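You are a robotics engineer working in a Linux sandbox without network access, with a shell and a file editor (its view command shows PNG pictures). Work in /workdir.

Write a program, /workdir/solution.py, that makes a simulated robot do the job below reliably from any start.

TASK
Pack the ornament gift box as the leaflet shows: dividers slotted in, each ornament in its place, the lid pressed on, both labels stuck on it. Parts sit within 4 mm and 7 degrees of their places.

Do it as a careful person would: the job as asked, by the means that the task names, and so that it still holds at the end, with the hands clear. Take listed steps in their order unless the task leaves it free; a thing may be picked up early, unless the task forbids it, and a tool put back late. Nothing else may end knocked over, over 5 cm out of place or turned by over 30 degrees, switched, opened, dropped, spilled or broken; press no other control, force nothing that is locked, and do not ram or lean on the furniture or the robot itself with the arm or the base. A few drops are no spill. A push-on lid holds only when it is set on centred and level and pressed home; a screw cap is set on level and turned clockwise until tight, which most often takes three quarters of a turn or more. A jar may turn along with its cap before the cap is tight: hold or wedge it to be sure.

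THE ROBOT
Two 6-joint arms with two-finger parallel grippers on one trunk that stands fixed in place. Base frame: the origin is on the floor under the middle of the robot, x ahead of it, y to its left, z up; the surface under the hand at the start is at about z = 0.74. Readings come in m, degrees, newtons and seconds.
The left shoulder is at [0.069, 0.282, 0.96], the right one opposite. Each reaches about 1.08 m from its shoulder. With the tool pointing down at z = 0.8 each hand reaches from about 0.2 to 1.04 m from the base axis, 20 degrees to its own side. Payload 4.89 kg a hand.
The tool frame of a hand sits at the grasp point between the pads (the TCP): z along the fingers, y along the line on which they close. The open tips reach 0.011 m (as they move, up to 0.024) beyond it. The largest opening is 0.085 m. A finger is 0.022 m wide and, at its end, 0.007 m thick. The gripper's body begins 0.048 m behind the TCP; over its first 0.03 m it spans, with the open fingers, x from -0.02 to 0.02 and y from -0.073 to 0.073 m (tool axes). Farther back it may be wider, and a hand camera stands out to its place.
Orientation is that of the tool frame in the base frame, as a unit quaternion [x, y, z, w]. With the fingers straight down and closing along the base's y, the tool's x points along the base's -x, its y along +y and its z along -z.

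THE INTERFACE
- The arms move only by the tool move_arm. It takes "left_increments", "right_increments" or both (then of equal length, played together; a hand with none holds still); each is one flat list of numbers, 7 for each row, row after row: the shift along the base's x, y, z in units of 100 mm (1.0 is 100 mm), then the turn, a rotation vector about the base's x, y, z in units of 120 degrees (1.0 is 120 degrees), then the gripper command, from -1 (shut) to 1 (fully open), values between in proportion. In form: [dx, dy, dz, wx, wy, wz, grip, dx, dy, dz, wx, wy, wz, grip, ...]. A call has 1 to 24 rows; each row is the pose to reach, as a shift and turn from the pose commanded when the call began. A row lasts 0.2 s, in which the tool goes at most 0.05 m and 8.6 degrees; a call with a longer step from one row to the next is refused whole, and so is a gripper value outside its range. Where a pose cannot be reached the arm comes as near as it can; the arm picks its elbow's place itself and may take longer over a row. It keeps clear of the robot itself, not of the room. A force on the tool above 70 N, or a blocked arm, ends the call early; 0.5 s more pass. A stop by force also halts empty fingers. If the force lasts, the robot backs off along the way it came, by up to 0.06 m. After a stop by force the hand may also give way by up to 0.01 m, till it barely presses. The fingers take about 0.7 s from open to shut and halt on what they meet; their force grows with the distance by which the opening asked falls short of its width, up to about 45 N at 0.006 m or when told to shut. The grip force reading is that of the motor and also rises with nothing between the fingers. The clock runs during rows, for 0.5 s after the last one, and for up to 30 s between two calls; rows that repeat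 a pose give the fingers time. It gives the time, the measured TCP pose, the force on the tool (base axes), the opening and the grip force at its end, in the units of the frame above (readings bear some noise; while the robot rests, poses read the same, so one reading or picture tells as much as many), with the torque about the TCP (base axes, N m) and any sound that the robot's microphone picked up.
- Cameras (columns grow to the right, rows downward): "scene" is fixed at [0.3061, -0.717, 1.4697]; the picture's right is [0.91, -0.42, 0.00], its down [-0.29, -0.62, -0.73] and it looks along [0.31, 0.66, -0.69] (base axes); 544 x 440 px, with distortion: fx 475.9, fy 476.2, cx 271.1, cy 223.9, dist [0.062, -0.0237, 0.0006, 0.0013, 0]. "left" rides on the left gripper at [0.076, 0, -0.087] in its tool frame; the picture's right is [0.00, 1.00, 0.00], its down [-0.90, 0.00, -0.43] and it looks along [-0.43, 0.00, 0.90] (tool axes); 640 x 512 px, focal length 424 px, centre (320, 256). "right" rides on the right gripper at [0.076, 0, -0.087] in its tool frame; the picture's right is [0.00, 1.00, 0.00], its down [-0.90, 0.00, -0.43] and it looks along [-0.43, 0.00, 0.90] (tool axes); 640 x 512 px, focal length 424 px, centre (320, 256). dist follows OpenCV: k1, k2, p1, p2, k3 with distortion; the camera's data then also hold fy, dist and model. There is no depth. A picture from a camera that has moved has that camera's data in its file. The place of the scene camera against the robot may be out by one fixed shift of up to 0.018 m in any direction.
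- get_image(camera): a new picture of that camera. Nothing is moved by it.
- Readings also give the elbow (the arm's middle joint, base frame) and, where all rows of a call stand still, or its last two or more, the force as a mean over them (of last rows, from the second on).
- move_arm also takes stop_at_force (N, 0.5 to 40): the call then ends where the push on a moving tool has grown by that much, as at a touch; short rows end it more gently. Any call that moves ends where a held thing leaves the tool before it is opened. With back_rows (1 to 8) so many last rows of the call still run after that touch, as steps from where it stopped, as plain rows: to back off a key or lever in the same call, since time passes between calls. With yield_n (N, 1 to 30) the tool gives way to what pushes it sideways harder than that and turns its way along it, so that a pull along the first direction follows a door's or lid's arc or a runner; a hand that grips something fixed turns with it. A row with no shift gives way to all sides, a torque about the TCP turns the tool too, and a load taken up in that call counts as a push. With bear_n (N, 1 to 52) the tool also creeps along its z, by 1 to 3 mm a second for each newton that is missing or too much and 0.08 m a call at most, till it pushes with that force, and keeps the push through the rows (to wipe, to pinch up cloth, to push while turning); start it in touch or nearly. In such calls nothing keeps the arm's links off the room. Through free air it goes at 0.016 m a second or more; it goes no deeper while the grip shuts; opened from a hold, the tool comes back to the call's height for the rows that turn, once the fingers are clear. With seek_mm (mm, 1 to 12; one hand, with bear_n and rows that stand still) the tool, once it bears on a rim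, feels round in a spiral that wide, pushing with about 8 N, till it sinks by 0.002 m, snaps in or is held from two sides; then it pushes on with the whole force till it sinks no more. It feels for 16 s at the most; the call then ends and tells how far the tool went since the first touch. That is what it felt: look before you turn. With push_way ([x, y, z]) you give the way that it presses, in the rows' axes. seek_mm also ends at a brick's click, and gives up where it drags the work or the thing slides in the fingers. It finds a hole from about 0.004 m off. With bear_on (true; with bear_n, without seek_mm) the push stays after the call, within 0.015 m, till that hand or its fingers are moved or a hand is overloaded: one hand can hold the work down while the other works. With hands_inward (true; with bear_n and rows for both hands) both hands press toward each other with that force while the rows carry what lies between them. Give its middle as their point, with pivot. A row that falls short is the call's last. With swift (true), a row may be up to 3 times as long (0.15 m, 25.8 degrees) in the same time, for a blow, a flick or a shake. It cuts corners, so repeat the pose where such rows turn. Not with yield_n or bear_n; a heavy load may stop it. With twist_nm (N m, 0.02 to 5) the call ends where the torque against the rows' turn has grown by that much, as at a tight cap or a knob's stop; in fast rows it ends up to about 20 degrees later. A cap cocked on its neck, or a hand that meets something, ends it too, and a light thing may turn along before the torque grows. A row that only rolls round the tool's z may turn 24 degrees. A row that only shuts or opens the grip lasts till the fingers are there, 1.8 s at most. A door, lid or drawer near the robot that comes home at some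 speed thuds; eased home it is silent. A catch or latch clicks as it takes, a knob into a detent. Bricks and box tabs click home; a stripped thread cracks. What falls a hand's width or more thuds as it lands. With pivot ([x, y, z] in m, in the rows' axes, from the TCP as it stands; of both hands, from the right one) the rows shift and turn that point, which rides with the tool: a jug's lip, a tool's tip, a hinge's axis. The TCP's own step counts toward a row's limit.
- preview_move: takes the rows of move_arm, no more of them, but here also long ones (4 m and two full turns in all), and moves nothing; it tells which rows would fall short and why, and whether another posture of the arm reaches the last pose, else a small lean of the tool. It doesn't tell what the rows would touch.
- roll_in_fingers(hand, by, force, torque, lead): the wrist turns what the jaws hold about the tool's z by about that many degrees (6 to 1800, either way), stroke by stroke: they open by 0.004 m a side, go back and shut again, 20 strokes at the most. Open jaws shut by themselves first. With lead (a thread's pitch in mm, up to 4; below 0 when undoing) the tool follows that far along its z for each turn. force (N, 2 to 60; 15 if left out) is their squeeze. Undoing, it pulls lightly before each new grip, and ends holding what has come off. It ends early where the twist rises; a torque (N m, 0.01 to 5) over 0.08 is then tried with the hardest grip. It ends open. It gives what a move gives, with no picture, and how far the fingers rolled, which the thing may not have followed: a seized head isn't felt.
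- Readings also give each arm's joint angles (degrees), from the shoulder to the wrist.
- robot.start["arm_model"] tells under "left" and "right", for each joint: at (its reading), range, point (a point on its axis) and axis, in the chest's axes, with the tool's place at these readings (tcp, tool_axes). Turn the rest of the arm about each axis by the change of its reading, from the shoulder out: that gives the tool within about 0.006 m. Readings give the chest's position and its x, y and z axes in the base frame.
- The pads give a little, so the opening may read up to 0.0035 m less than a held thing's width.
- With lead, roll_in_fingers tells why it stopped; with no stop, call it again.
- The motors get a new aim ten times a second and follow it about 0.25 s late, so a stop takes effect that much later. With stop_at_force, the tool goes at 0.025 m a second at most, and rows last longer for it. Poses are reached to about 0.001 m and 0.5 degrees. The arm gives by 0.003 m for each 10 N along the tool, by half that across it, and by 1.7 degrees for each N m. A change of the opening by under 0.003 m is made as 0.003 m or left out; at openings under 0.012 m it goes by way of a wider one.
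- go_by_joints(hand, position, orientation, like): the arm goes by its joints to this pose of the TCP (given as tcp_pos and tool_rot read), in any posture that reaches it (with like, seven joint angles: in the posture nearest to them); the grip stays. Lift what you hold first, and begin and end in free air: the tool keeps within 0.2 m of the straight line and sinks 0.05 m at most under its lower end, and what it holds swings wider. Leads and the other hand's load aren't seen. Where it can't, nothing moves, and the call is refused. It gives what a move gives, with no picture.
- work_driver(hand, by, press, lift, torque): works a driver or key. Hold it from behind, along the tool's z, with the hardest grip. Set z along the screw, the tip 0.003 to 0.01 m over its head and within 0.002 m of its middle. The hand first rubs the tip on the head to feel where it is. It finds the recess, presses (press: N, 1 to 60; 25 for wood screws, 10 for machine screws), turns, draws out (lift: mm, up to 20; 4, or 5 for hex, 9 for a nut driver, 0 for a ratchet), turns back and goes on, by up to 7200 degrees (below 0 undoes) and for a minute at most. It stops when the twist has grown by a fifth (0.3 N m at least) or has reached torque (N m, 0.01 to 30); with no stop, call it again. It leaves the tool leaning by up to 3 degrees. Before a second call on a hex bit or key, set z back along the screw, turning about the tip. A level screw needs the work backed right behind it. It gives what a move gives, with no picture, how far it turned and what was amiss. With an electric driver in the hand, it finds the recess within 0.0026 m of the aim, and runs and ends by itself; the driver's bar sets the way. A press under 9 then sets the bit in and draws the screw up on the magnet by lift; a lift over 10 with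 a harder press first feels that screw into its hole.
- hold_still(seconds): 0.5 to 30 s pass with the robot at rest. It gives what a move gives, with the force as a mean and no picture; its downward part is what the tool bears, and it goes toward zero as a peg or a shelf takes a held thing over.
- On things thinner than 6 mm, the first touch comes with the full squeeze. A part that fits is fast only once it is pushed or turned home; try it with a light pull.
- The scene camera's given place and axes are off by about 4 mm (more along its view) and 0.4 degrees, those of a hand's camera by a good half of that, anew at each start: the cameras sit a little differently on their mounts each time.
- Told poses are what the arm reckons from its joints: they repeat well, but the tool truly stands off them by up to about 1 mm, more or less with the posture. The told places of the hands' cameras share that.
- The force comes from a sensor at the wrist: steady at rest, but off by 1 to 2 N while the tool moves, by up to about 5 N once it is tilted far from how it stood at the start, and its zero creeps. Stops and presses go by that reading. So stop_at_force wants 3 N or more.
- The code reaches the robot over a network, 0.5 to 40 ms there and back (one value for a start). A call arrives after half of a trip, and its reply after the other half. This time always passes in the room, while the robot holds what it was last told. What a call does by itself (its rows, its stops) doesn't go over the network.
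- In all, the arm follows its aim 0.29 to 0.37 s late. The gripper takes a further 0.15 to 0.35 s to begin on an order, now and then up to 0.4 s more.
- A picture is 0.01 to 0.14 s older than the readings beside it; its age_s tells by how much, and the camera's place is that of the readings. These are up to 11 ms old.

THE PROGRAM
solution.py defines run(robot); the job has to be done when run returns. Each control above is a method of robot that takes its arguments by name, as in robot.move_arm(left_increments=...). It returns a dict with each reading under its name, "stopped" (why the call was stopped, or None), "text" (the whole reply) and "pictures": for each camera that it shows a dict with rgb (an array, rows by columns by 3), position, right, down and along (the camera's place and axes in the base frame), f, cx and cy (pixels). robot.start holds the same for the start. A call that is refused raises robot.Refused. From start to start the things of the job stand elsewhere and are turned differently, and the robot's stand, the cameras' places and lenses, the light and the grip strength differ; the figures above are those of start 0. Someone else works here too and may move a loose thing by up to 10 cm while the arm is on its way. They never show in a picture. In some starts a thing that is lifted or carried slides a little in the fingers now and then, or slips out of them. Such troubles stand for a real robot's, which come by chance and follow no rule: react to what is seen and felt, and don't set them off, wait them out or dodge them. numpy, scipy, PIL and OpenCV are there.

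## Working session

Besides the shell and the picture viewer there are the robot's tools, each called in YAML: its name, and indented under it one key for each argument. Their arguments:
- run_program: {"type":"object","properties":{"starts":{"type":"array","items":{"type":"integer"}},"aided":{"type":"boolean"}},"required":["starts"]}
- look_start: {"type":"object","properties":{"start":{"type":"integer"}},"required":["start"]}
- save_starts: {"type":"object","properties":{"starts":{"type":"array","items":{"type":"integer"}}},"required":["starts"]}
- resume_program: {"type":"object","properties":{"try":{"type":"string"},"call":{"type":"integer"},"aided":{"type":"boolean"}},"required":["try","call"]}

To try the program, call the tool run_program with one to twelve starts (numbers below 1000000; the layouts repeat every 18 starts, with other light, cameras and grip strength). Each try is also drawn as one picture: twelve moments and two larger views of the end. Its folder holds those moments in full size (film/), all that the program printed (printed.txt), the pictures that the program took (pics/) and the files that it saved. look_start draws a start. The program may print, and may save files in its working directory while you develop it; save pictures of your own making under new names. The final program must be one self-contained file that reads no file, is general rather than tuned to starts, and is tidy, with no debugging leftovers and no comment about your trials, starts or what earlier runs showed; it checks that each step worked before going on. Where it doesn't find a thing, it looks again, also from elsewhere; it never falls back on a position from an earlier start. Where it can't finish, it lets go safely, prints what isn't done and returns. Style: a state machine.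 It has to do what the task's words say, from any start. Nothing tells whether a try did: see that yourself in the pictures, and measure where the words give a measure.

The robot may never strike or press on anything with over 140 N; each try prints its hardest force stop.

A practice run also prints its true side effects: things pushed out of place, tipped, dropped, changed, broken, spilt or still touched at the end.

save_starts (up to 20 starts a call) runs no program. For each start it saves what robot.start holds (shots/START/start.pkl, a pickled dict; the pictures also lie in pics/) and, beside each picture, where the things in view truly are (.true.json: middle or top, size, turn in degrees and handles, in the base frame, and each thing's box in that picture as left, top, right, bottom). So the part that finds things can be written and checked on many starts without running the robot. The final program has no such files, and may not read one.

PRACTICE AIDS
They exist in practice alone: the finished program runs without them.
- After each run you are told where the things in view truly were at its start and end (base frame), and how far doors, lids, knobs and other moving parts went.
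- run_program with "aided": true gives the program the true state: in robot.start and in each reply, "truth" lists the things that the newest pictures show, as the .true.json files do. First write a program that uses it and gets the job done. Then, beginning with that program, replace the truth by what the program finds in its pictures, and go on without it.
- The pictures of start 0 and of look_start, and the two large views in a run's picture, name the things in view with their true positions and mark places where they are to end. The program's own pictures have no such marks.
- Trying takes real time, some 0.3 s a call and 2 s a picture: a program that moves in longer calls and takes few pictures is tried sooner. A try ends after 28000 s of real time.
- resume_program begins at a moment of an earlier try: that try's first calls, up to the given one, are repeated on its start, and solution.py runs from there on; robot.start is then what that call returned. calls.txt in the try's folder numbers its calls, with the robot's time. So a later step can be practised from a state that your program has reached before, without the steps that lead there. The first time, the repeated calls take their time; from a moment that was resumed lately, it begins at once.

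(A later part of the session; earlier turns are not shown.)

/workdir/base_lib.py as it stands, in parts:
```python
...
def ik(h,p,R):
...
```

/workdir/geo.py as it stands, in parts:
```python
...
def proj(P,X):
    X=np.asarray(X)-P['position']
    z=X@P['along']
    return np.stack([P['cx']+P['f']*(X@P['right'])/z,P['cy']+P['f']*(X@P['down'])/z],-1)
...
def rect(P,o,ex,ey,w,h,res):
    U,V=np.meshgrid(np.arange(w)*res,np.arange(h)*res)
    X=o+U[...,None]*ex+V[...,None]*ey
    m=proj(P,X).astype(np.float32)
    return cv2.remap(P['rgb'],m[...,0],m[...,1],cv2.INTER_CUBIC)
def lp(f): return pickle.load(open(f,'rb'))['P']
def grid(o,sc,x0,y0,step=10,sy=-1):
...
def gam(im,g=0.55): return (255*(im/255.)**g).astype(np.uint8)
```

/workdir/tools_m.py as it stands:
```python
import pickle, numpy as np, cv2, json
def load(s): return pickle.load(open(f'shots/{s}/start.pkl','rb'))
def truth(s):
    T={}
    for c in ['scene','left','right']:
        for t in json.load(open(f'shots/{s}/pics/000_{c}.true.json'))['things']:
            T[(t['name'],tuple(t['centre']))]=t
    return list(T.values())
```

run_program:
  starts: [0,1,2,3,4,5,6,7,8]
  aided: true

```text
start 0: the program ran to its end; ended at 87 s after 67 calls; force stops 0; side effects: none; picture: runs/007_start0/film.png
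truly, at the start (base frame, m): large kraft tray middle [0.674, -0.017, 0.762], turned -93.0 degrees; long divider middle [0.795, -0.017, 0.764], turned -89.0 degrees; short divider middle [0.829, -0.016, 0.764], turned -89.0 degrees; short divider middle [0.863, -0.015, 0.764], turned -89.0 degrees; red bauble middle [0.613, 0.172, 0.764], turned 70.0 degrees; red bauble middle [0.479, 0.311, 0.76], turned 46.0 degrees; gold bauble middle [0.717, 0.26, 0.764], turned -2.0 degrees; gold bauble middle [0.827, 0.187, 0.764], turned -169.0 degrees; red yarn ball middle [0.83, 0.093, 0.756], turned 101.0 degrees; red yarn ball middle [0.407, 0.286, 0.756], turned -175.0 degrees; gilded pine cone middle [0.731, 0.325, 0.759], turned -180.0 degrees; gilded pine cone middle [0.732, 0.205, 0.759], turned 0.0 degrees; berry sprig middle [0.717, 0.413, 0.757], turned 57.0 degrees; cinnamon bundle middle [0.845, 0.329, 0.756], turned -90.0 degrees; berry sprig middle [0.509, 0.053, 0.754], turned 179.0 degrees; cinnamon bundle middle [1.006, 0.342, 0.752], turned -86.0 degrees
truly, at the end (base frame, m): large kraft tray middle [0.674, -0.017, 0.762], turned -93.0 degrees; long divider middle [0.795, -0.017, 0.764], turned -89.0 degrees; short divider middle [0.829, -0.016, 0.764], turned -89.0 degrees; short divider middle [0.863, -0.015, 0.764], turned -89.0 degrees; gold bauble middle [0.827, 0.187, 0.764], turned -169.0 degrees; red yarn ball middle [0.83, 0.093, 0.756], turned 101.0 degrees; gilded pine cone middle [0.732, 0.205, 0.759], turned 0.0 degrees; cinnamon bundle middle [0.845, 0.329, 0.756], turned -90.0 degrees; berry sprig middle [0.509, 0.053, 0.754], turned 179.0 degrees; cinnamon bundle middle [1.006, 0.342, 0.752], turned -86.0 degrees; striped price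 label middle [0.473, -0.164, 0.78], turned 19.0 degrees; plain caution label middle [0.494, -0.224, 0.78], turned 19.0 degrees; clear rosette lid middle [0.672, -0.35, 0.766], turned -94.0 degrees; label dispenser middle [0.507, -0.186, 0.76], turned -71.0 degrees; divider block middle [0.829, -0.016, 0.747], turned -89.0 degrees; stock card middle [0.724, 0.265, 0.744], turned -90.0 degrees
B [ 0.672 -0.348  0.78 ]
K [ 0.512 -0.185  0.78 ]

start 1: the program ran to its end; ended at 83 s after 68 calls; force stops 0; side effects: none; picture: runs/007_start1/film.png
truly, at the start (base frame, m): large kraft tray middle [0.718, -0.04, 0.762], turned -91.0 degrees; long divider middle [0.84, -0.054, 0.764], turned -100.0 degrees; short divider middle [0.874, -0.06, 0.764], turned -100.0 degrees; short divider middle [0.907, -0.066, 0.764], turned -100.0 degrees; red bauble middle [0.585, 0.425, 0.76], turned -40.0 degrees; red bauble middle [0.57, 0.105, 0.76], turned -2.0 degrees; gold bauble middle [0.462, 0.294, 0.76], turned -93.0 degrees; gold bauble middle [0.675, 0.185, 0.764], turned -102.0 degrees; red yarn ball middle [0.593, -0.073, 0.756], turned -86.0 degrees; red yarn ball middle [0.571, 0.207, 0.756], turned 78.0 degrees; gilded pine cone middle [0.773, 0.32, 0.759], turned 180.0 degrees; gilded pine cone middle [0.773, 0.2, 0.759], turned 0.0 degrees; berry sprig middle [0.856, 0.285, 0.758], turned 148.0 degrees; cinnamon bundle middle [0.903, 0.152, 0.756], turned -95.0 degrees; berry sprig middle [1.008, 0.29, 0.754], turned 35.0 degrees; cinnamon bundle middle [0.813, 0.462, 0.752], turned 32.0 degrees
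truly, at the end (base frame, m): large kraft tray middle [0.718, -0.04, 0.762], turned -91.0 degrees; long divider middle [0.84, -0.054, 0.764], turned -100.0 degrees; short divider middle [0.874, -0.06, 0.764], turned -100.0 degrees; short divider middle [0.907, -0.066, 0.764], turned -100.0 degrees; red bauble middle [0.585, 0.425, 0.76], turned -40.0 degrees; red bauble middle [0.57, 0.105, 0.76], turned -2.0 degrees; gold bauble middle [0.462, 0.294, 0.76], turned -93.0 degrees; gold bauble middle [0.675, 0.185, 0.764], turned -102.0 degrees; red yarn ball middle [0.593, -0.073, 0.756], turned -86.0 degrees; red yarn ball middle [0.571, 0.207, 0.756], turned 78.0 degrees; gilded pine cone middle [0.773, 0.32, 0.759], turned 180.0 degrees; gilded pine cone middle [0.773, 0.2, 0.759], turned 0.0 degrees; berry sprig middle [0.856, 0.285, 0.758], turned 148.0 degrees; cinnamon bundle middle [0.903, 0.152, 0.756], turned -95.0 degrees; berry sprig middle [1.008, 0.29, 0.754], turned 35.0 degrees; cinnamon bundle middle [0.813, 0.462, 0.752], turned 32.0 degrees
STOP stopped in row 7 (left hand): the arm was blocked; the commanded pose is now the measured one
STOP stopped in row 3 (left hand): the arm was blocked (forearm on something outside); the commanded pose is now the measured one
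B [ 0.823 -0.473  0.78 ]
K [ 0.576 -0.316  0.78 ]

start 2: the program ran to its end; ended at 85 s after 67 calls; force stops 0; side effects: none; picture: runs/007_start2/film.png
truly, at the start (base frame, m): large kraft tray middle [0.46, 0.019, 0.762], turned 175.0 degrees; long divider middle [0.673, -0.016, 0.764], turned -73.0 degrees; short divider middle [0.705, -0.006, 0.764], turned -73.0 degrees; short divider middle [0.738, 0.003, 0.764], turned -73.0 degrees; red bauble middle [0.395, 0.298, 0.76], turned -24.0 degrees; red bauble middle [0.645, 0.492, 0.756], turned 125.0 degrees; gold bauble middle [0.338, 0.161, 0.76], turned -31.0 degrees; gold bauble middle [0.508, 0.212, 0.764], turned 23.0 degrees; red yarn ball middle [0.727, 0.388, 0.76], turned 85.0 degrees; red yarn ball middle [0.717, 0.463, 0.756], turned 27.0 degrees; gilded pine cone middle [0.623, 0.37, 0.759], turned 180.0 degrees; gilded pine cone middle [0.623, 0.25, 0.759], turned 0.0 degrees; berry sprig middle [0.812, 0.305, 0.754], turned -7.0 degrees; cinnamon bundle middle [0.437, 0.448, 0.752], turned -158.0 degrees; berry sprig middle [0.678, 0.248, 0.758], turned 0.0 degrees; cinnamon bundle middle [0.741, 0.188, 0.756], turned 81.0 degrees
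truly, at the end (base frame, m): large kraft tray middle [0.46, 0.019, 0.762], turned 175.0 degrees; long divider middle [0.673, -0.016, 0.764], turned -73.0 degrees; short divider middle [0.705, -0.006, 0.764], turned -73.0 degrees; short divider middle [0.738, 0.003, 0.764], turned -73.0 degrees; red bauble middle [0.395, 0.298, 0.76], turned -24.0 degrees; red bauble middle [0.645, 0.492, 0.756], turned 125.0 degrees; gold bauble middle [0.338, 0.161, 0.76], turned -31.0 degrees; gold bauble middle [0.508, 0.212, 0.764], turned 23.0 degrees; red yarn ball middle [0.727, 0.388, 0.76], turned 85.0 degrees; red yarn ball middle [0.717, 0.463, 0.756], turned 27.0 degrees; gilded pine cone middle [0.623, 0.37, 0.759], turned 180.0 degrees; gilded pine cone middle [0.623, 0.25, 0.759], turned 0.0 degrees; berry sprig middle [0.812, 0.305, 0.754], turned -7.0 degrees; cinnamon bundle middle [0.437, 0.448, 0.752], turned -158.0 degrees; berry sprig middle [0.678, 0.248, 0.758], turned 0.0 degrees; cinnamon bundle middle [0.741, 0.188, 0.756], turned 81.0 degrees
B [ 0.658 -0.305  0.78 ]
K [ 0.512 -0.286  0.78 ]

start 3: the program ran to its end; ended at 85 s after 67 calls; force stops 0; side effects: none; picture: runs/007_start3/film.png
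truly, at the start (base frame, m): large kraft tray middle [0.437, -0.062, 0.762], turned 95.0 degrees; long divider middle [0.659, -0.07, 0.764], turned -90.0 degrees; short divider middle [0.693, -0.07, 0.764], turned -90.0 degrees; short divider middle [0.727, -0.07, 0.764], turned -90.0 degrees; red bauble middle [0.377, 0.151, 0.76], turned 170.0 degrees; red bauble middle [0.598, 0.032, 0.76], turned -106.0 degrees; gold bauble middle [0.73, 0.046, 0.76], turned -179.0 degrees; gold bauble middle [0.74, 0.16, 0.764], turned 3.0 degrees; red yarn ball middle [0.427, 0.336, 0.756], turned -38.0 degrees; red yarn ball middle [0.718, 0.253, 0.76], turned -147.0 degrees; gilded pine cone middle [0.623, 0.32, 0.759], turned 180.0 degrees; gilded pine cone middle [0.623, 0.2, 0.759], turned 0.0 degrees; berry sprig middle [0.654, 0.407, 0.757], turned -150.0 degrees; cinnamon bundle middle [0.79, 0.402, 0.754], turned 58.0 degrees; berry sprig middle [0.524, 0.389, 0.758], turned -22.0 degrees; cinnamon bundle middle [0.876, 0.25, 0.752], turned -34.0 degrees
truly, at the end (base frame, m): large kraft tray middle [0.437, -0.062, 0.762], turned 95.0 degrees; long divider middle [0.659, -0.07, 0.764], turned -90.0 degrees; short divider middle [0.693, -0.07, 0.764], turned -90.0 degrees; short divider middle [0.727, -0.07, 0.764], turned -90.0 degrees; red bauble middle [0.377, 0.151, 0.76], turned 170.0 degrees; red bauble middle [0.598, 0.032, 0.76], turned -106.0 degrees; gold bauble middle [0.73, 0.046, 0.76], turned -179.0 degrees; gold bauble middle [0.74, 0.16, 0.764], turned 3.0 degrees; red yarn ball middle [0.427, 0.336, 0.756], turned -38.0 degrees; red yarn ball middle [0.718, 0.253, 0.76], turned -147.0 degrees; gilded pine cone middle [0.623, 0.32, 0.759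], turned 180.0 degrees; gilded pine cone middle [0.623, 0.2, 0.759], turned 0.0 degrees; berry sprig middle [0.654, 0.407, 0.757], turned -150.0 degrees; cinnamon bundle middle [0.79, 0.402, 0.754], turned 58.0 degrees; berry sprig middle [0.524, 0.389, 0.758], turned -22.0 degrees; cinnamon bundle middle [0.876, 0.25, 0.752], turned -34.0 degrees
B [ 0.686 -0.319  0.78 ]
K [ 0.526 -0.293  0.78 ]

start 4: the program ran to its end; ended at 89 s after 69 calls; force stops 0; side effects: none; picture: runs/007_start4/film.png
truly, at the start (base frame, m): large kraft tray middle [0.58, -0.016, 0.762], turned -130.0 degrees; long divider middle [0.894, -0.064, 0.764], turned -90.0 degrees; short divider middle [0.928, -0.064, 0.764], turned -90.0 degrees; short divider middle [0.962, -0.064, 0.764], turned -90.0 degrees; red bauble middle [0.552, 0.286, 0.76], turned 63.0 degrees; red bauble middle [0.726, 0.196, 0.764], turned 8.0 degrees; gold bauble middle [0.784, 0.003, 0.76], turned 159.0 degrees; gold bauble middle [0.81, 0.098, 0.76], turned -7.0 degrees; red yarn ball middle [0.557, 0.189, 0.756], turned -68.0 degrees; red yarn ball middle [0.729, 0.39, 0.76], turned 122.0 degrees; gilded pine cone middle [0.815, 0.37, 0.759], turned 178.0 degrees; gilded pine cone middle [0.811, 0.25, 0.759], turned -2.0 degrees; berry sprig middle [0.638, 0.401, 0.757], turned 46.0 degrees; cinnamon bundle middle [1.117, 0.328, 0.752], turned -97.0 degrees; berry sprig middle [1.03, 0.25, 0.754], turned 27.0 degrees; cinnamon bundle middle [0.913, 0.184, 0.756], turned -153.0 degrees
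truly, at the end (base frame, m): large kraft tray middle [0.58, -0.016, 0.762], turned -130.0 degrees; long divider middle [0.894, -0.064, 0.764], turned -90.0 degrees; short divider middle [0.928, -0.064, 0.764], turned -90.0 degrees; short divider middle [0.962, -0.064, 0.764], turned -90.0 degrees; red bauble middle [0.552, 0.286, 0.76], turned 63.0 degrees; red bauble middle [0.726, 0.196, 0.764], turned 8.0 degrees; gold bauble middle [0.784, 0.003, 0.76], turned 159.0 degrees; gold bauble middle [0.81, 0.098, 0.76], turned -7.0 degrees; red yarn ball middle [0.557, 0.189, 0.756], turned -68.0 degrees; red yarn ball middle [0.729, 0.39, 0.76], turned 122.0 degrees; gilded pine cone middle [0.815, 0.37, 0.759], turned 178.0 degrees; gilded pine cone middle [0.811, 0.25, 0.759], turned -2.0 degrees; berry sprig middle [0.638, 0.401, 0.757], turned 46.0 degrees; cinnamon bundle middle [1.117, 0.328, 0.752], turned -97.0 degrees; berry sprig middle [1.03, 0.25, 0.754], turned 27.0 degrees; cinnamon bundle middle [0.913, 0.184, 0.756], turned -153.0 degrees
B [ 0.897 -0.307  0.78 ]
K [ 0.734 -0.336  0.78 ]

start 5: the program ran to its end; ended at 84 s after 68 calls; force stops 0; side effects: none; picture: runs/007_start5/film.png
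truly, at the start (base frame, m): large kraft tray middle [0.637, -0.036, 0.762], turned 127.0 degrees; long divider middle [0.893, -0.009, 0.764], turned -87.0 degrees; short divider middle [0.927, -0.008, 0.764], turned -87.0 degrees; short divider middle [0.961, -0.006, 0.764], turned -87.0 degrees; red bauble middle [0.562, 0.324, 0.76], turned 161.0 degrees; red bauble middle [0.641, 0.254, 0.76], turned -29.0 degrees; gold bauble middle [0.687, 0.143, 0.764], turned 26.0 degrees; gold bauble middle [0.807, 0.116, 0.76], turned 96.0 degrees; red yarn ball middle [0.701, 0.41, 0.756], turned -96.0 degrees; red yarn ball middle [0.803, 0.25, 0.76], turned -25.0 degrees; gilded pine cone middle [0.824, 0.315, 0.759], turned 179.0 degrees; gilded pine cone middle [0.822, 0.195, 0.759], turned -1.0 degrees; berry sprig middle [1.027, 0.331, 0.754], turned -158.0 degrees; cinnamon bundle middle [0.794, 0.458, 0.752], turned -140.0 degrees; berry sprig middle [0.823, -0.094, 0.754], turned 157.0 degrees; cinnamon bundle middle [0.919, 0.284, 0.756], turned -152.0 degrees
truly, at the end (base frame, m): large kraft tray middle [0.637, -0.036, 0.762], turned 127.0 degrees; long divider middle [0.893, -0.009, 0.764], turned -87.0 degrees; short divider middle [0.927, -0.008, 0.764], turned -87.0 degrees; red bauble middle [0.562, 0.324, 0.76], turned 161.0 degrees; red bauble middle [0.641, 0.254, 0.76], turned -29.0 degrees; gold bauble middle [0.687, 0.143, 0.764], turned 26.0 degrees; red yarn ball middle [0.701, 0.41, 0.756], turned -96.0 degrees; red yarn ball middle [0.803, 0.25, 0.76], turned -25.0 degrees; gilded pine cone middle [0.824, 0.315, 0.759], turned 179.0 degrees; gilded pine cone middle [0.822, 0.195, 0.759], turned -1.0 degrees; berry sprig middle [1.027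, 0.331, 0.754], turned -158.0 degrees; cinnamon bundle middle [0.794, 0.458, 0.752], turned -140.0 degrees; berry sprig middle [0.823, -0.094, 0.754], turned 157.0 degrees; cinnamon bundle middle [0.919, 0.284, 0.756], turned -152.0 degrees; striped price label middle [0.74, -0.247, 0.78], turned -20.0 degrees; plain caution label middle [0.718, -0.307, 0.78], turned -20.0 degrees
STOP stopped in row 7 (left hand): the arm was blocked; the commanded pose is now the measured one
B [ 0.715 -0.246  0.78 ]
K [ 0.756 -0.286  0.78 ]

start 6: the program ran to its end; ended at 87 s after 68 calls; force stops 0; side effects: none; picture: runs/007_start6/film.png
truly, at the start (base frame, m): large kraft tray middle [0.63, -0.041, 0.762], turned -10.0 degrees; long divider middle [0.838, -0.016, 0.764], turned -90.0 degrees; short divider middle [0.872, -0.016, 0.764], turned -90.0 degrees; short divider middle [0.906, -0.016, 0.764], turned -90.0 degrees; red bauble middle [0.571, 0.378, 0.76], turned 68.0 degrees; red bauble middle [0.657, 0.098, 0.76], turned 83.0 degrees; gold bauble middle [0.706, 0.23, 0.764], turned -105.0 degrees; gold bauble middle [0.502, 0.184, 0.76], turned -94.0 degrees; red yarn ball middle [0.761, 0.09, 0.756], turned -51.0 degrees; red yarn ball middle [0.559, 0.272, 0.756], turned -1.0 degrees; gilded pine cone middle [0.773, 0.32, 0.759], turned 180.0 degrees; gilded pine cone middle [0.773, 0.2, 0.759], turned 0.0 degrees; berry sprig middle [0.858, 0.456, 0.754], turned -62.0 degrees; cinnamon bundle middle [0.842, 0.33, 0.756], turned -92.0 degrees; berry sprig middle [0.828, 0.198, 0.758], turned 0.0 degrees; cinnamon bundle middle [0.993, 0.295, 0.752], turned 132.0 degrees
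truly, at the end (base frame, m): large kraft tray middle [0.63, -0.041, 0.762], turned -10.0 degrees; red bauble middle [0.657, 0.098, 0.76], turned 83.0 degrees; gold bauble middle [0.502, 0.184, 0.76], turned -94.0 degrees; red yarn ball middle [0.559, 0.272, 0.756], turned -1.0 degrees; cinnamon bundle middle [0.993, 0.295, 0.752], turned 132.0 degrees; striped price label middle [0.626, -0.24, 0.78], turned 27.0 degrees; plain caution label middle [0.655, -0.298, 0.78], turned 27.0 degrees; clear rosette lid middle [0.84, -0.33, 0.766], turned -91.0 degrees; label dispenser middle [0.663, -0.258, 0.76], turned -63.0 degrees; divider block middle [0.872, -0.016, 0.747], turned -90.0 degrees; gift box leaflet middle [1.039, -0.025, 0.873], turned -90.0 degrees
STOP stopped in row 7 (left hand): the arm was blocked (forearm on something outside); the commanded pose is now the measured one
B [ 0.841 -0.329  0.78 ]
K [ 0.668 -0.256  0.78 ]

start 7: the program ran to its end; ended at 85 s after 67 calls; force stops 0; side effects: none; picture: runs/007_start7/film.png
truly, at the start (base frame, m): large kraft tray middle [0.67, 0.025, 0.762], turned -90.0 degrees; long divider middle [0.794, 0.014, 0.764], turned -95.0 degrees; short divider middle [0.828, 0.011, 0.764], turned -95.0 degrees; short divider middle [0.862, 0.009, 0.764], turned -95.0 degrees; red bauble middle [0.493, 0.402, 0.76], turned -143.0 degrees; red bauble middle [0.663, 0.25, 0.766], turned -90.0 degrees; gold bauble middle [0.409, 0.154, 0.76], turned -32.0 degrees; gold bauble middle [0.643, 0.189, 0.764], turned -60.0 degrees; red yarn ball middle [0.824, 0.358, 0.76], turned 122.0 degrees; red yarn ball middle [0.831, 0.427, 0.76], turned 52.0 degrees; gilded pine cone middle [0.723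, 0.37, 0.759], turned 180.0 degrees; gilded pine cone middle [0.723, 0.25, 0.759], turned 0.0 degrees; berry sprig middle [0.527, 0.071, 0.754], turned 9.0 degrees; cinnamon bundle middle [0.737, 0.506, 0.752], turned 39.0 degrees; berry sprig middle [0.817, 0.24, 0.758], turned 97.0 degrees; cinnamon bundle middle [0.994, 0.297, 0.752], turned 141.0 degrees
truly, at the end (base frame, m): large kraft tray middle [0.67, 0.025, 0.762], turned -90.0 degrees; long divider middle [0.794, 0.014, 0.764], turned -95.0 degrees; short divider middle [0.828, 0.011, 0.764], turned -95.0 degrees; short divider middle [0.862, 0.009, 0.764], turned -95.0 degrees; red bauble middle [0.493, 0.402, 0.76], turned -143.0 degrees; red bauble middle [0.663, 0.25, 0.766], turned -90.0 degrees; gold bauble middle [0.409, 0.154, 0.76], turned -32.0 degrees; gold bauble middle [0.643, 0.189, 0.764], turned -60.0 degrees; red yarn ball middle [0.824, 0.358, 0.76], turned 122.0 degrees; red yarn ball middle [0.831, 0.427, 0.76], turned 52.0 degrees; gilded pine cone middle [0.723, 0.37, 0.759], turned 180.0 degrees; gilded pine cone middle [0.723, 0.25, 0.759], turned 0.0 degrees; berry sprig middle [0.527, 0.071, 0.754], turned 9.0 degrees; cinnamon bundle middle [0.737, 0.506, 0.752], turned 39.0 degrees; berry sprig middle [0.817, 0.24, 0.758], turned 97.0 degrees; cinnamon bundle middle [0.994, 0.297, 0.752], turned 141.0 degrees
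STOP stopped in row 12 (left hand): the arm was blocked (forearm on something outside); the commanded pose is now the measured one
B [ 0.687 -0.327  0.78 ]
K [ 0.545 -0.28   0.78 ]

start 8: the program ran to its end; ended at 91 s after 68 calls; force stops 0; side effects: none; picture: runs/007_start8/film.png
truly, at the start (base frame, m): large kraft tray middle [0.662, -0.011, 0.762], turned 5.0 degrees; long divider middle [0.829, -0.058, 0.764], turned -79.0 degrees; short divider middle [0.862, -0.052, 0.764], turned -79.0 degrees; short divider middle [0.896, -0.045, 0.764], turned -79.0 degrees; red bauble middle [0.995, 0.304, 0.76], turned -84.0 degrees; red bauble middle [0.746, 0.421, 0.76], turned -143.0 degrees; gold bauble middle [0.46, 0.214, 0.76], turned 66.0 degrees; gold bauble middle [0.592, 0.231, 0.76], turned 51.0 degrees; red yarn ball middle [0.892, 0.118, 0.756], turned -155.0 degrees; red yarn ball middle [0.488, 0.34, 0.756], turned -113.0 degrees; gilded pine cone middle [0.773, 0.32, 0.759], turned 180.0 degrees; gilded pine cone middle [0.773, 0.2, 0.759], turned 0.0 degrees; berry sprig middle [0.828, 0.324, 0.758], turned 0.0 degrees; cinnamon bundle middle [1.004, 0.39, 0.752], turned 144.0 degrees; berry sprig middle [0.573, 0.432, 0.754], turned -12.0 degrees; cinnamon bundle middle [0.917, 0.214, 0.756], turned 178.0 degrees
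truly, at the end (base frame, m): large kraft tray middle [0.662, -0.011, 0.762], turned 5.0 degrees; long divider middle [0.829, -0.058, 0.764], turned -79.0 degrees; short divider middle [0.862, -0.052, 0.764], turned -79.0 degrees; short divider middle [0.896, -0.045, 0.764], turned -79.0 degrees; red bauble middle [0.995, 0.304, 0.76], turned -84.0 degrees; red bauble middle [0.746, 0.421, 0.76], turned -143.0 degrees; gold bauble middle [0.46, 0.214, 0.76], turned 66.0 degrees; gold bauble middle [0.592, 0.231, 0.76], turned 51.0 degrees; red yarn ball middle [0.892, 0.118, 0.756], turned -155.0 degrees; red yarn ball middle [0.488, 0.34, 0.756], turned -113.0 degrees; gilded pine cone middle [0.773, 0.32, 0.759], turned 180.0 degrees; gilded pine cone middle [0.773, 0.2, 0.759], turned 0.0 degrees; berry sprig middle [0.828, 0.324, 0.758], turned 0.0 degrees; cinnamon bundle middle [1.004, 0.39, 0.752], turned 144.0 degrees; berry sprig middle [0.573, 0.432, 0.754], turned -12.0 degrees; cinnamon bundle middle [0.917, 0.214, 0.756], turned 178.0 degrees
B [ 0.794 -0.334  0.78 ]
K [ 0.565 -0.187  0.78 ]
```

```bash
cd /workdir
python3 -c "
from geo import *
from base_lib import ik
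import glob
np.set_printoptions(precision=3,suppress=True)
for s in (1,5,6,7):
    for n in ['leftT0','leftT1','leftT2','leftT3']:
        D=pickle.load(open(f'runs/007_start{s}/pic_{n}.pkl','rb'))
        q,m=ik('left',D['p']['left'],D['R']['left'])
        print(s,n,D['p']['left'],q.round(0),round(m,3))
D=pickle.load(open('runs/007_start6/pic_K1.pkl','rb'))
for t in D['truth']:
    if any(k in t['name'] for k in ('label','lid','block','leaf','card')): print(t)
D=pickle.load(open('runs/007_start0/pic_K1.pkl','rb'))
for t in D['truth']:
    if any(k in t['name'] for k in ('card',)): print(t)
"; grep -n -i "block" runs/007_start1/calls.txt runs/007_start6/calls.txt; sed -n 1,20p runs/007_start6/calls.txt | tr '\n' ';'
```

```text
1 leftT0 [ 0.737 -0.     0.95 ] [ 22.  45.  56. 100.  90. -93.] 0.094
1 leftT1 [ 0.688 -0.019  1.032] [25. 46. 39. 75. 92. -9.] 0.046
1 leftT2 [ 0.678 -0.011  0.907] [ 24.  36.  80. 126.  88. -11.] 0.193
1 leftT3 [ 0.686 -0.072  0.949] [ 29.  45.  55. 100.  90.  74.] 0.093
5 leftT0 [0.658 0.004 0.95 ] [ 24.  35.  73. 108.  90. -94.] 0.16
5 leftT1 [ 0.643 -0.04   1.034] [29. 52. 27. 60. 93. -8.] 0.023
5 leftT2 [ 0.598 -0.006  0.907] [ 26.  28.  94. 132.  88. -12.] 0.259
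5 leftT3 [ 0.604 -0.066  0.949] [ 31.  35.  73. 108.  90.  73.] 0.159
6 leftT0 [ 0.651 -0.002  0.95 ] [ 25.  34.  74. 108.  90. -94.] 0.163
6 leftT1 [ 0.635 -0.045  1.034] [29. 51. 29. 61. 93. -9.] 0.027
6 leftT2 [ 0.592 -0.01   0.907] [ 27.  28.  94. 132.  88. -12.] 0.261
6 leftT3 [ 0.597 -0.071  0.95 ] [ 32.  35.  73. 108.  90.  73.] 0.16
7 leftT0 [0.687 0.066 0.95 ] [ 19.  34.  74. 108.  90. -94.] 0.166
7 leftT1 [0.676 0.022 1.034] [23. 49. 32. 62. 93. -9.] 0.031
7 leftT2 [0.629 0.052 0.907] [ 21.  27.  96. 132.  88. -12.] 0.269
7 leftT3 [ 0.64  -0.009  0.95 ] [ 26.  34.  74. 108.  90.  73.] 0.166
1 2.5 s move_arm;2 4.4 s move_arm;3 4.5 s get_image;4 6.6 s move_arm;5 6.6 s get_image;6 10.5 s move_arm;7 10.5 s get_image;8 13.6 s move_arm;9 13.6 s get_image;10 15.3 s move_arm;11 15.3 s get_image;12 18.4 s move_arm;13 18.5 s get_image;14 21.0 s move_arm;15 22.9 s move_arm;16 22.9 s get_image;17 25.2 s move_arm;18 25.2 s get_image;19 26.9 s move_arm;20 26.9 s get_image;
```

```bash
cd /workdir; python3 -c "
from geo import *
from base_lib import ik
from tools_m import truth
import glob,os
np.set_printoptions(precision=3,suppress=True)
for s in (1,5,6,7):
    T=pickle.load(open(f'runs/007_start{s}/pic_O4.pkl','rb'))
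    for i in range(4,16):
        f=f'runs/007_start{s}/pic_O{i}.pkl'
        if not os.path.exists(f): continue
        D=pickle.load(open(f,'rb'))
        q,m=ik('left',D['p']['left'],D['R']['left'])
        if m<0.06 or i>11: print(s,i,D['p']['left'],D['R']['left'][:,2],q.round(0),round(m,3))
"; ls runs/007_start6/film; grep -c . runs/007_start6/calls.txt
```

```text
1 12 [0.848 0.286 0.871] [-0.081  0.015 -0.997] [  0.  51.  55. 101.  91. -10.] 0.091
1 13 [0.885 0.157 0.867] [-0.002  0.    -1.   ] [ 9. 60. 39. 99. 90. -9.] 0.047
1 14 [0.97  0.296 0.861] [ 0.168 -0.021 -0.985] [ -1.  64.  35. 109.  89.  -8.] 0.038
1 15 [0.829 0.432 0.864] [-0.038 -0.01  -0.999] [-11.  46.  67. 110.  90. -10.] 0.134
5 12 [0.989 0.335 0.86 ] [ 0.167 -0.013 -0.986] [ -3.  68.  28. 105.  89.  -8.] 0.024
5 13 [0.822 0.431 0.864] [-0.032 -0.01  -0.999] [-11.  44.  69. 111.  90. -10.] 0.142
5 14 [ 0.8   -0.077  0.863] [ 0.071 -0.047 -0.996] [ 25.  62.  38. 104.  89.  -9.] 0.044
5 15 [0.91  0.285 0.869] [-0.082  0.008 -0.997] [ 0. 63. 31. 90. 90. -9.] 0.03
6 12 [0.842 0.432 0.867] [-0.09  -0.007 -0.996] [-11.  49.  59. 103.  91. -10.] 0.106
6 13 [0.833 0.332 0.868] [-0.089  0.011 -0.996] [ -3.  48.  60. 103.  91. -10.] 0.11
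6 14 [0.819 0.2   0.871] [-0.089  0.025 -0.996] [  7.  50.  56. 101.  91.  -9.] 0.097
6 15 [0.965 0.299 0.861] [ 0.088 -0.008 -0.996] [ -1.  67.  28. 100.  89.  -9.] 0.023
7 12 [0.52  0.077 0.867] [-0.068  0.054 -0.996] [ 24.  23. 104. 122.  91. -13.] 0.312
7 13 [0.724 0.495 0.865] [-0.089 -0.013 -0.996] [-18.  34.  86. 115.  91. -11.] 0.219
7 14 [0.808 0.242 0.87 ] [-0.088  0.022 -0.996] [  4.  47.  63. 104.  91.  -9.] 0.119
7 15 [0.966 0.301 0.861] [ 0.085 -0.012 -0.996] [-1. 67. 27. 99. 89. -9.] 0.022
00_0s.png
01_7s.png
02_21s.png
03_27s.png
04_34s.png
05_39s.png
06_53s.png
07_58s.png
08_64s.png
09_70s.png
10_85s.png
11_87s.png
68
```

View /workdir/runs/007_start6/film.png

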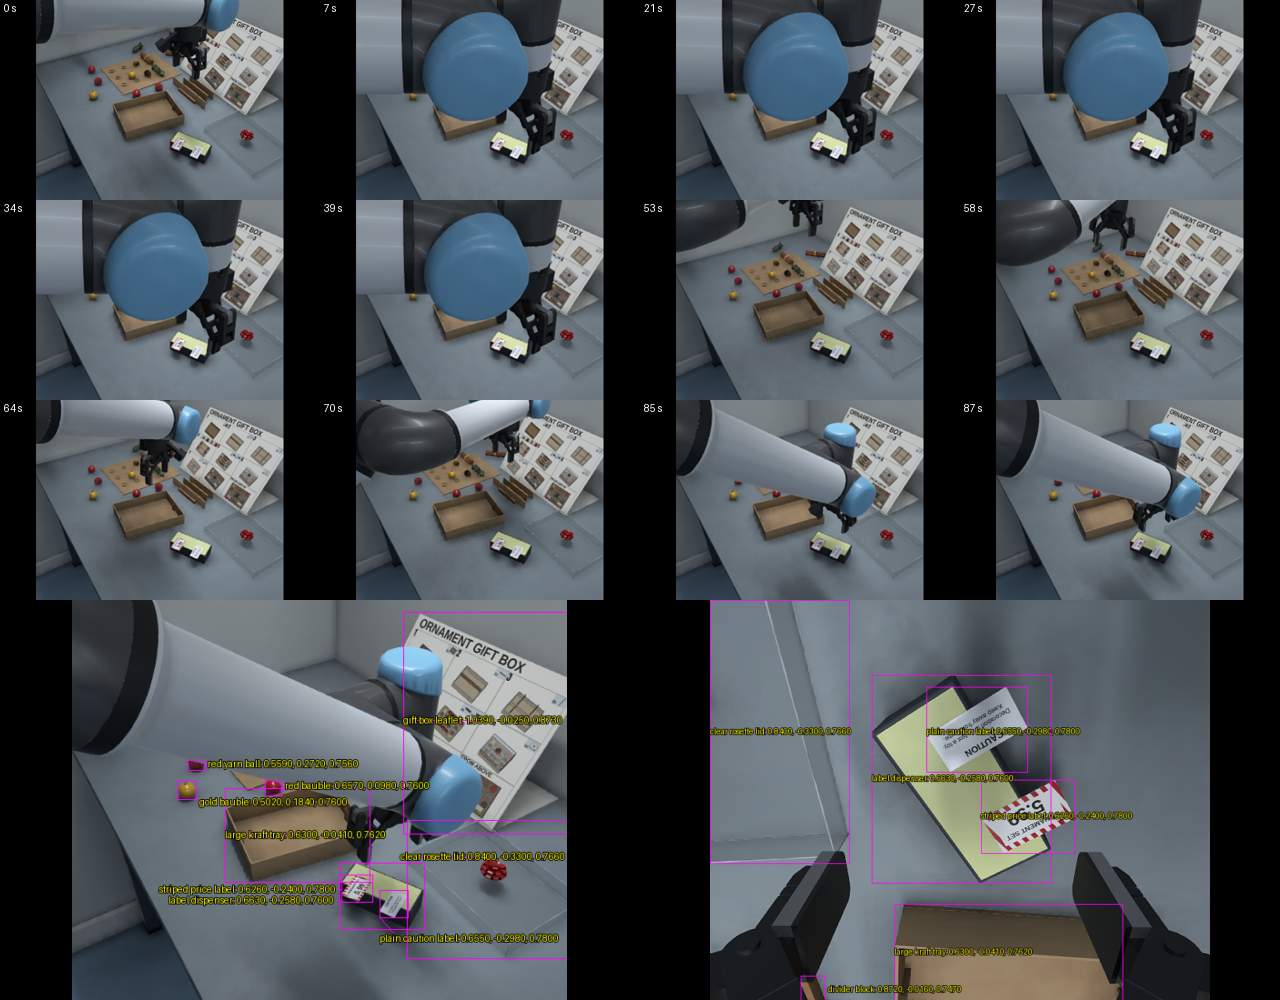

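```bash
cd /workdir; python3 -c "
from geo import *
ims=[]
for s in (1,7):
  row=[]
  for n in ('L1','L2','R1'):
    P=lp(f'runs/007_start{s}/pic_{n}.pkl')
    y0=0.8 if n[0]=='L' else 0.2
    o=rect(P,np.array([1.4,y0,0.74]),np.array([0,-1.,0]),np.array([-1.,0,0]),450,600,0.002)[:,:,::-1]
    row.append(grid(gam(o,0.8),5,-y0*100,140,10))
  ims.append(np.hstack(row))
cv2.imwrite('tmp/a.png',np.vstack(ims))
"
```

```text
(no output)
```

View /workdir/tmp/a.png

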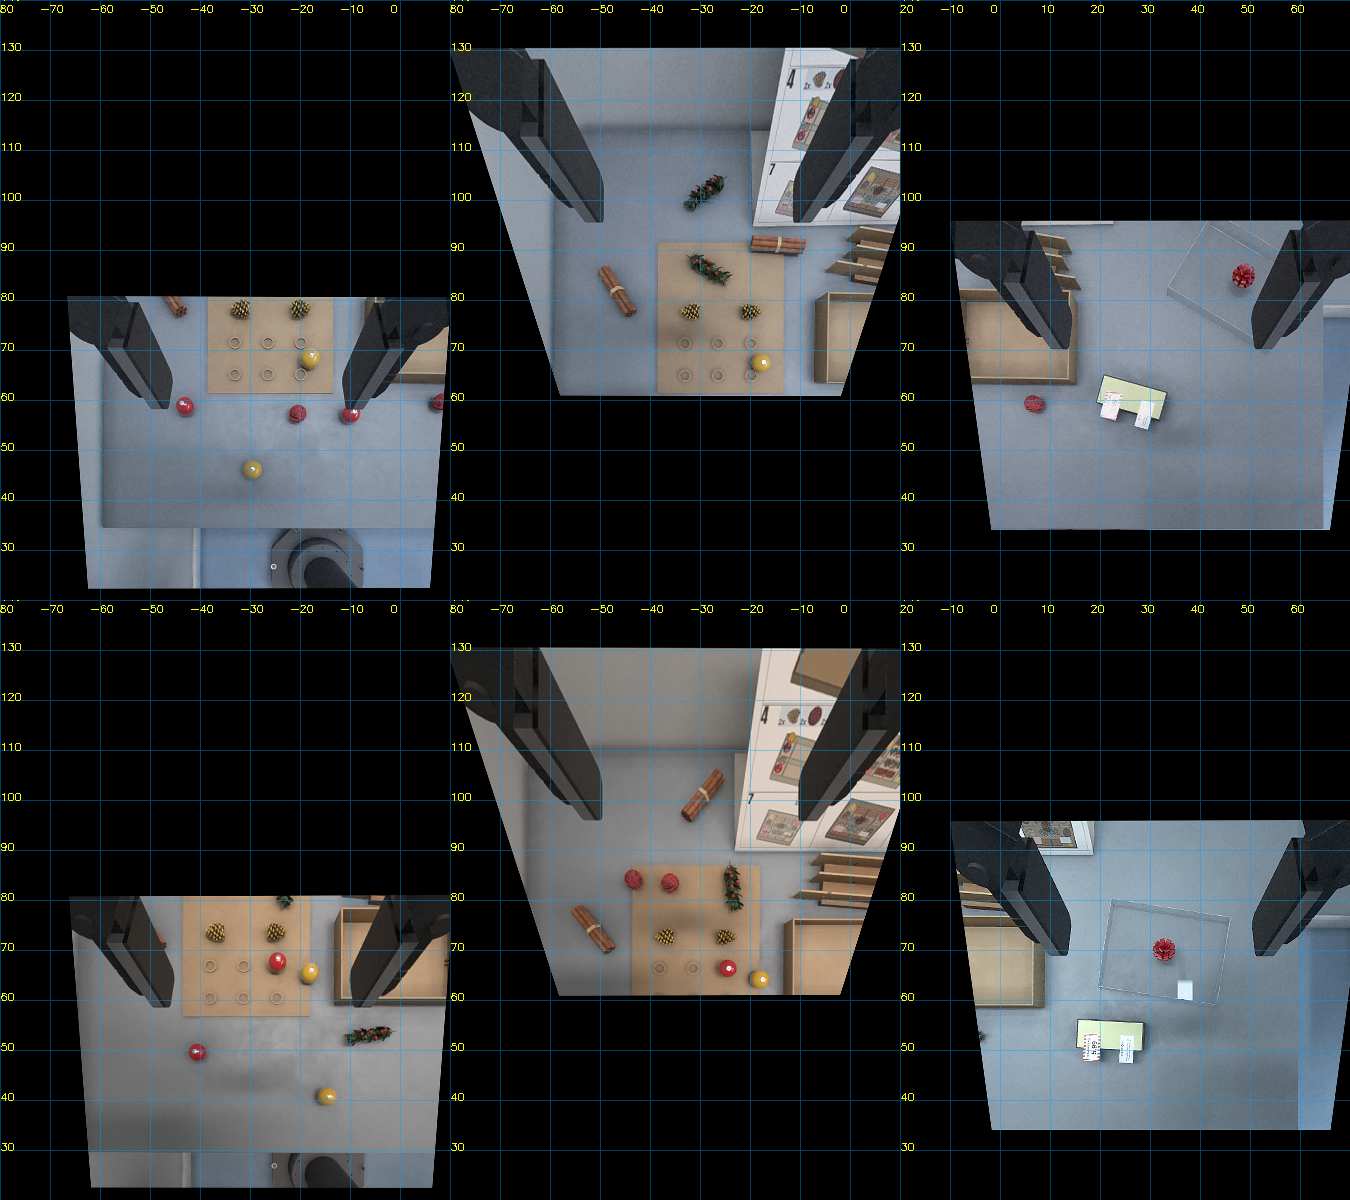

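```bash
cd /workdir
python3 -c "
from geo import *
from tools_m import truth
np.set_printoptions(precision=2,suppress=True,linewidth=200)
D=pickle.load(open('runs/007_start6/pic_K1.pkl','rb'))
import glob
seen={}
for f in glob.glob('runs/007_start*/pic_[KB]*.pkl'):
    for t in pickle.load(open(f,'rb'))['truth']: seen[t['name']]=t
for k in seen:
    if any(w in k for w in ('label','lid','block','leaf','card')): print(seen[k])
def col(P,X,r=4):
    u,v=proj(P,X).round().astype(int)
    if not(r<u<640-r and r<v<(320 if abs(u-320)>130 else 500)): return None
    return np.median(P['rgb'][v-r:v+r+1,u-r:u+r+1].reshape(-1,3),0)
lc=lambda c:np.round([np.log(c[0]/c[1]),np.log(c[2]/c[1]),c[1]],2)
for s in range(9):
    T=truth(s); tr=np.array(T[0]['centre'])-[0,0,0.019]
    out=[]
    for n in ('L1','leftT1','leftT2','R1','R2','rightT1','rightT2'):
        P=lp(f'runs/007_start{s}/pic_{n}.pkl')
        m=np.median(P['rgb'][:320].reshape(-1,3),0)
        c=col(P,tr)
        out.append(str(lc(m)) if n[1] in '12' else 'k'+str(lc(c)))
    print(s,' '.join(out))
"
```

```text
{'name': 'striped price label', 'centre': [0.74, -0.247, 0.78], 'size': [0.05, 0.03, 0.0], 'yaw': -20.0, 'tilt': 0, 'foot_top_z': [0.78, 0.781]}
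0 [-0.09  0.07 83.  ] k[ 0.18 -0.23 83.  ] k[  0.18  -0.24 120.  ] [-0.08  0.05 99.  ] [ -0.11   0.08 104.  ] k[ 0.17 -0.23 89.  ] k[  0.16  -0.24 129.  ]
1 [ -0.12   0.16 112.  ] k[  0.15  -0.16 114.  ] k[  0.14  -0.16 148.  ] [ -0.1    0.13 110.  ] [ -0.13   0.15 100.  ] k[ 0.15 -0.17 94.  ] k[  0.15  -0.19 121.  ]
2 [ -0.04  -0.06 110.  ] k[  0.16  -0.27 101.  ] k[  0.14  -0.27 160.  ] [ -0.07   0.02 144.  ] [ -0.06   0.02 124.  ] k[  0.17  -0.25 104.  ] k[  0.16  -0.27 157.  ]
3 [ -0.04  -0.08 104.  ] k[ 0.16 -0.28 91.  ] k[  0.16  -0.28 122.  ] [ -0.07  -0.01 139.  ] [ -0.08   0.01 126.  ] k[  0.14  -0.26 105.  ] k[  0.13  -0.29 148.  ]
4 [ -0.14   0.08 108.  ] k[  0.16  -0.23 106.  ] k[  0.14  -0.22 155.  ] [ -0.07   0.02 130.  ] [ -0.15   0.09 115.  ] k[  0.18  -0.28 105.  ] k[  0.18  -0.28 159.  ]
5 [-0.14  0.12 98.  ] k[ 0.14 -0.21 83.  ] k[  0.14  -0.21 125.  ] [-0.1   0.06 96.  ] [ -0.13   0.11 102.  ] k[ 0.16 -0.23 86.  ] k[  0.18  -0.24 114.  ]
6 [-0.13  0.1  89.  ] k[ 0.15 -0.21 83.  ] k[  0.14  -0.22 123.  ] [ -0.1    0.05 102.  ] [-0.16  0.1  89.  ] k[ 0.14 -0.23 78.  ] k[  0.13  -0.25 128.  ]
7 [ -0.03   0.01 100.  ] k[ 0.24 -0.3  93.  ] k[  0.23  -0.3  143.  ] [ -0.18   0.1  120.  ] [ -0.19   0.15 106.  ] k[ 0.09 -0.17 94.  ] k[  0.07  -0.2  142.  ]
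8 [ -0.06   0.06 110.  ] k[ 0.21 -0.23 96.  ] k[  0.17  -0.26 142.  ] [ -0.04   0.05 127.  ] [ -0.09   0.06 127.  ] k[  0.21  -0.24 111.  ] k[  0.18  -0.25 152.  ]
```

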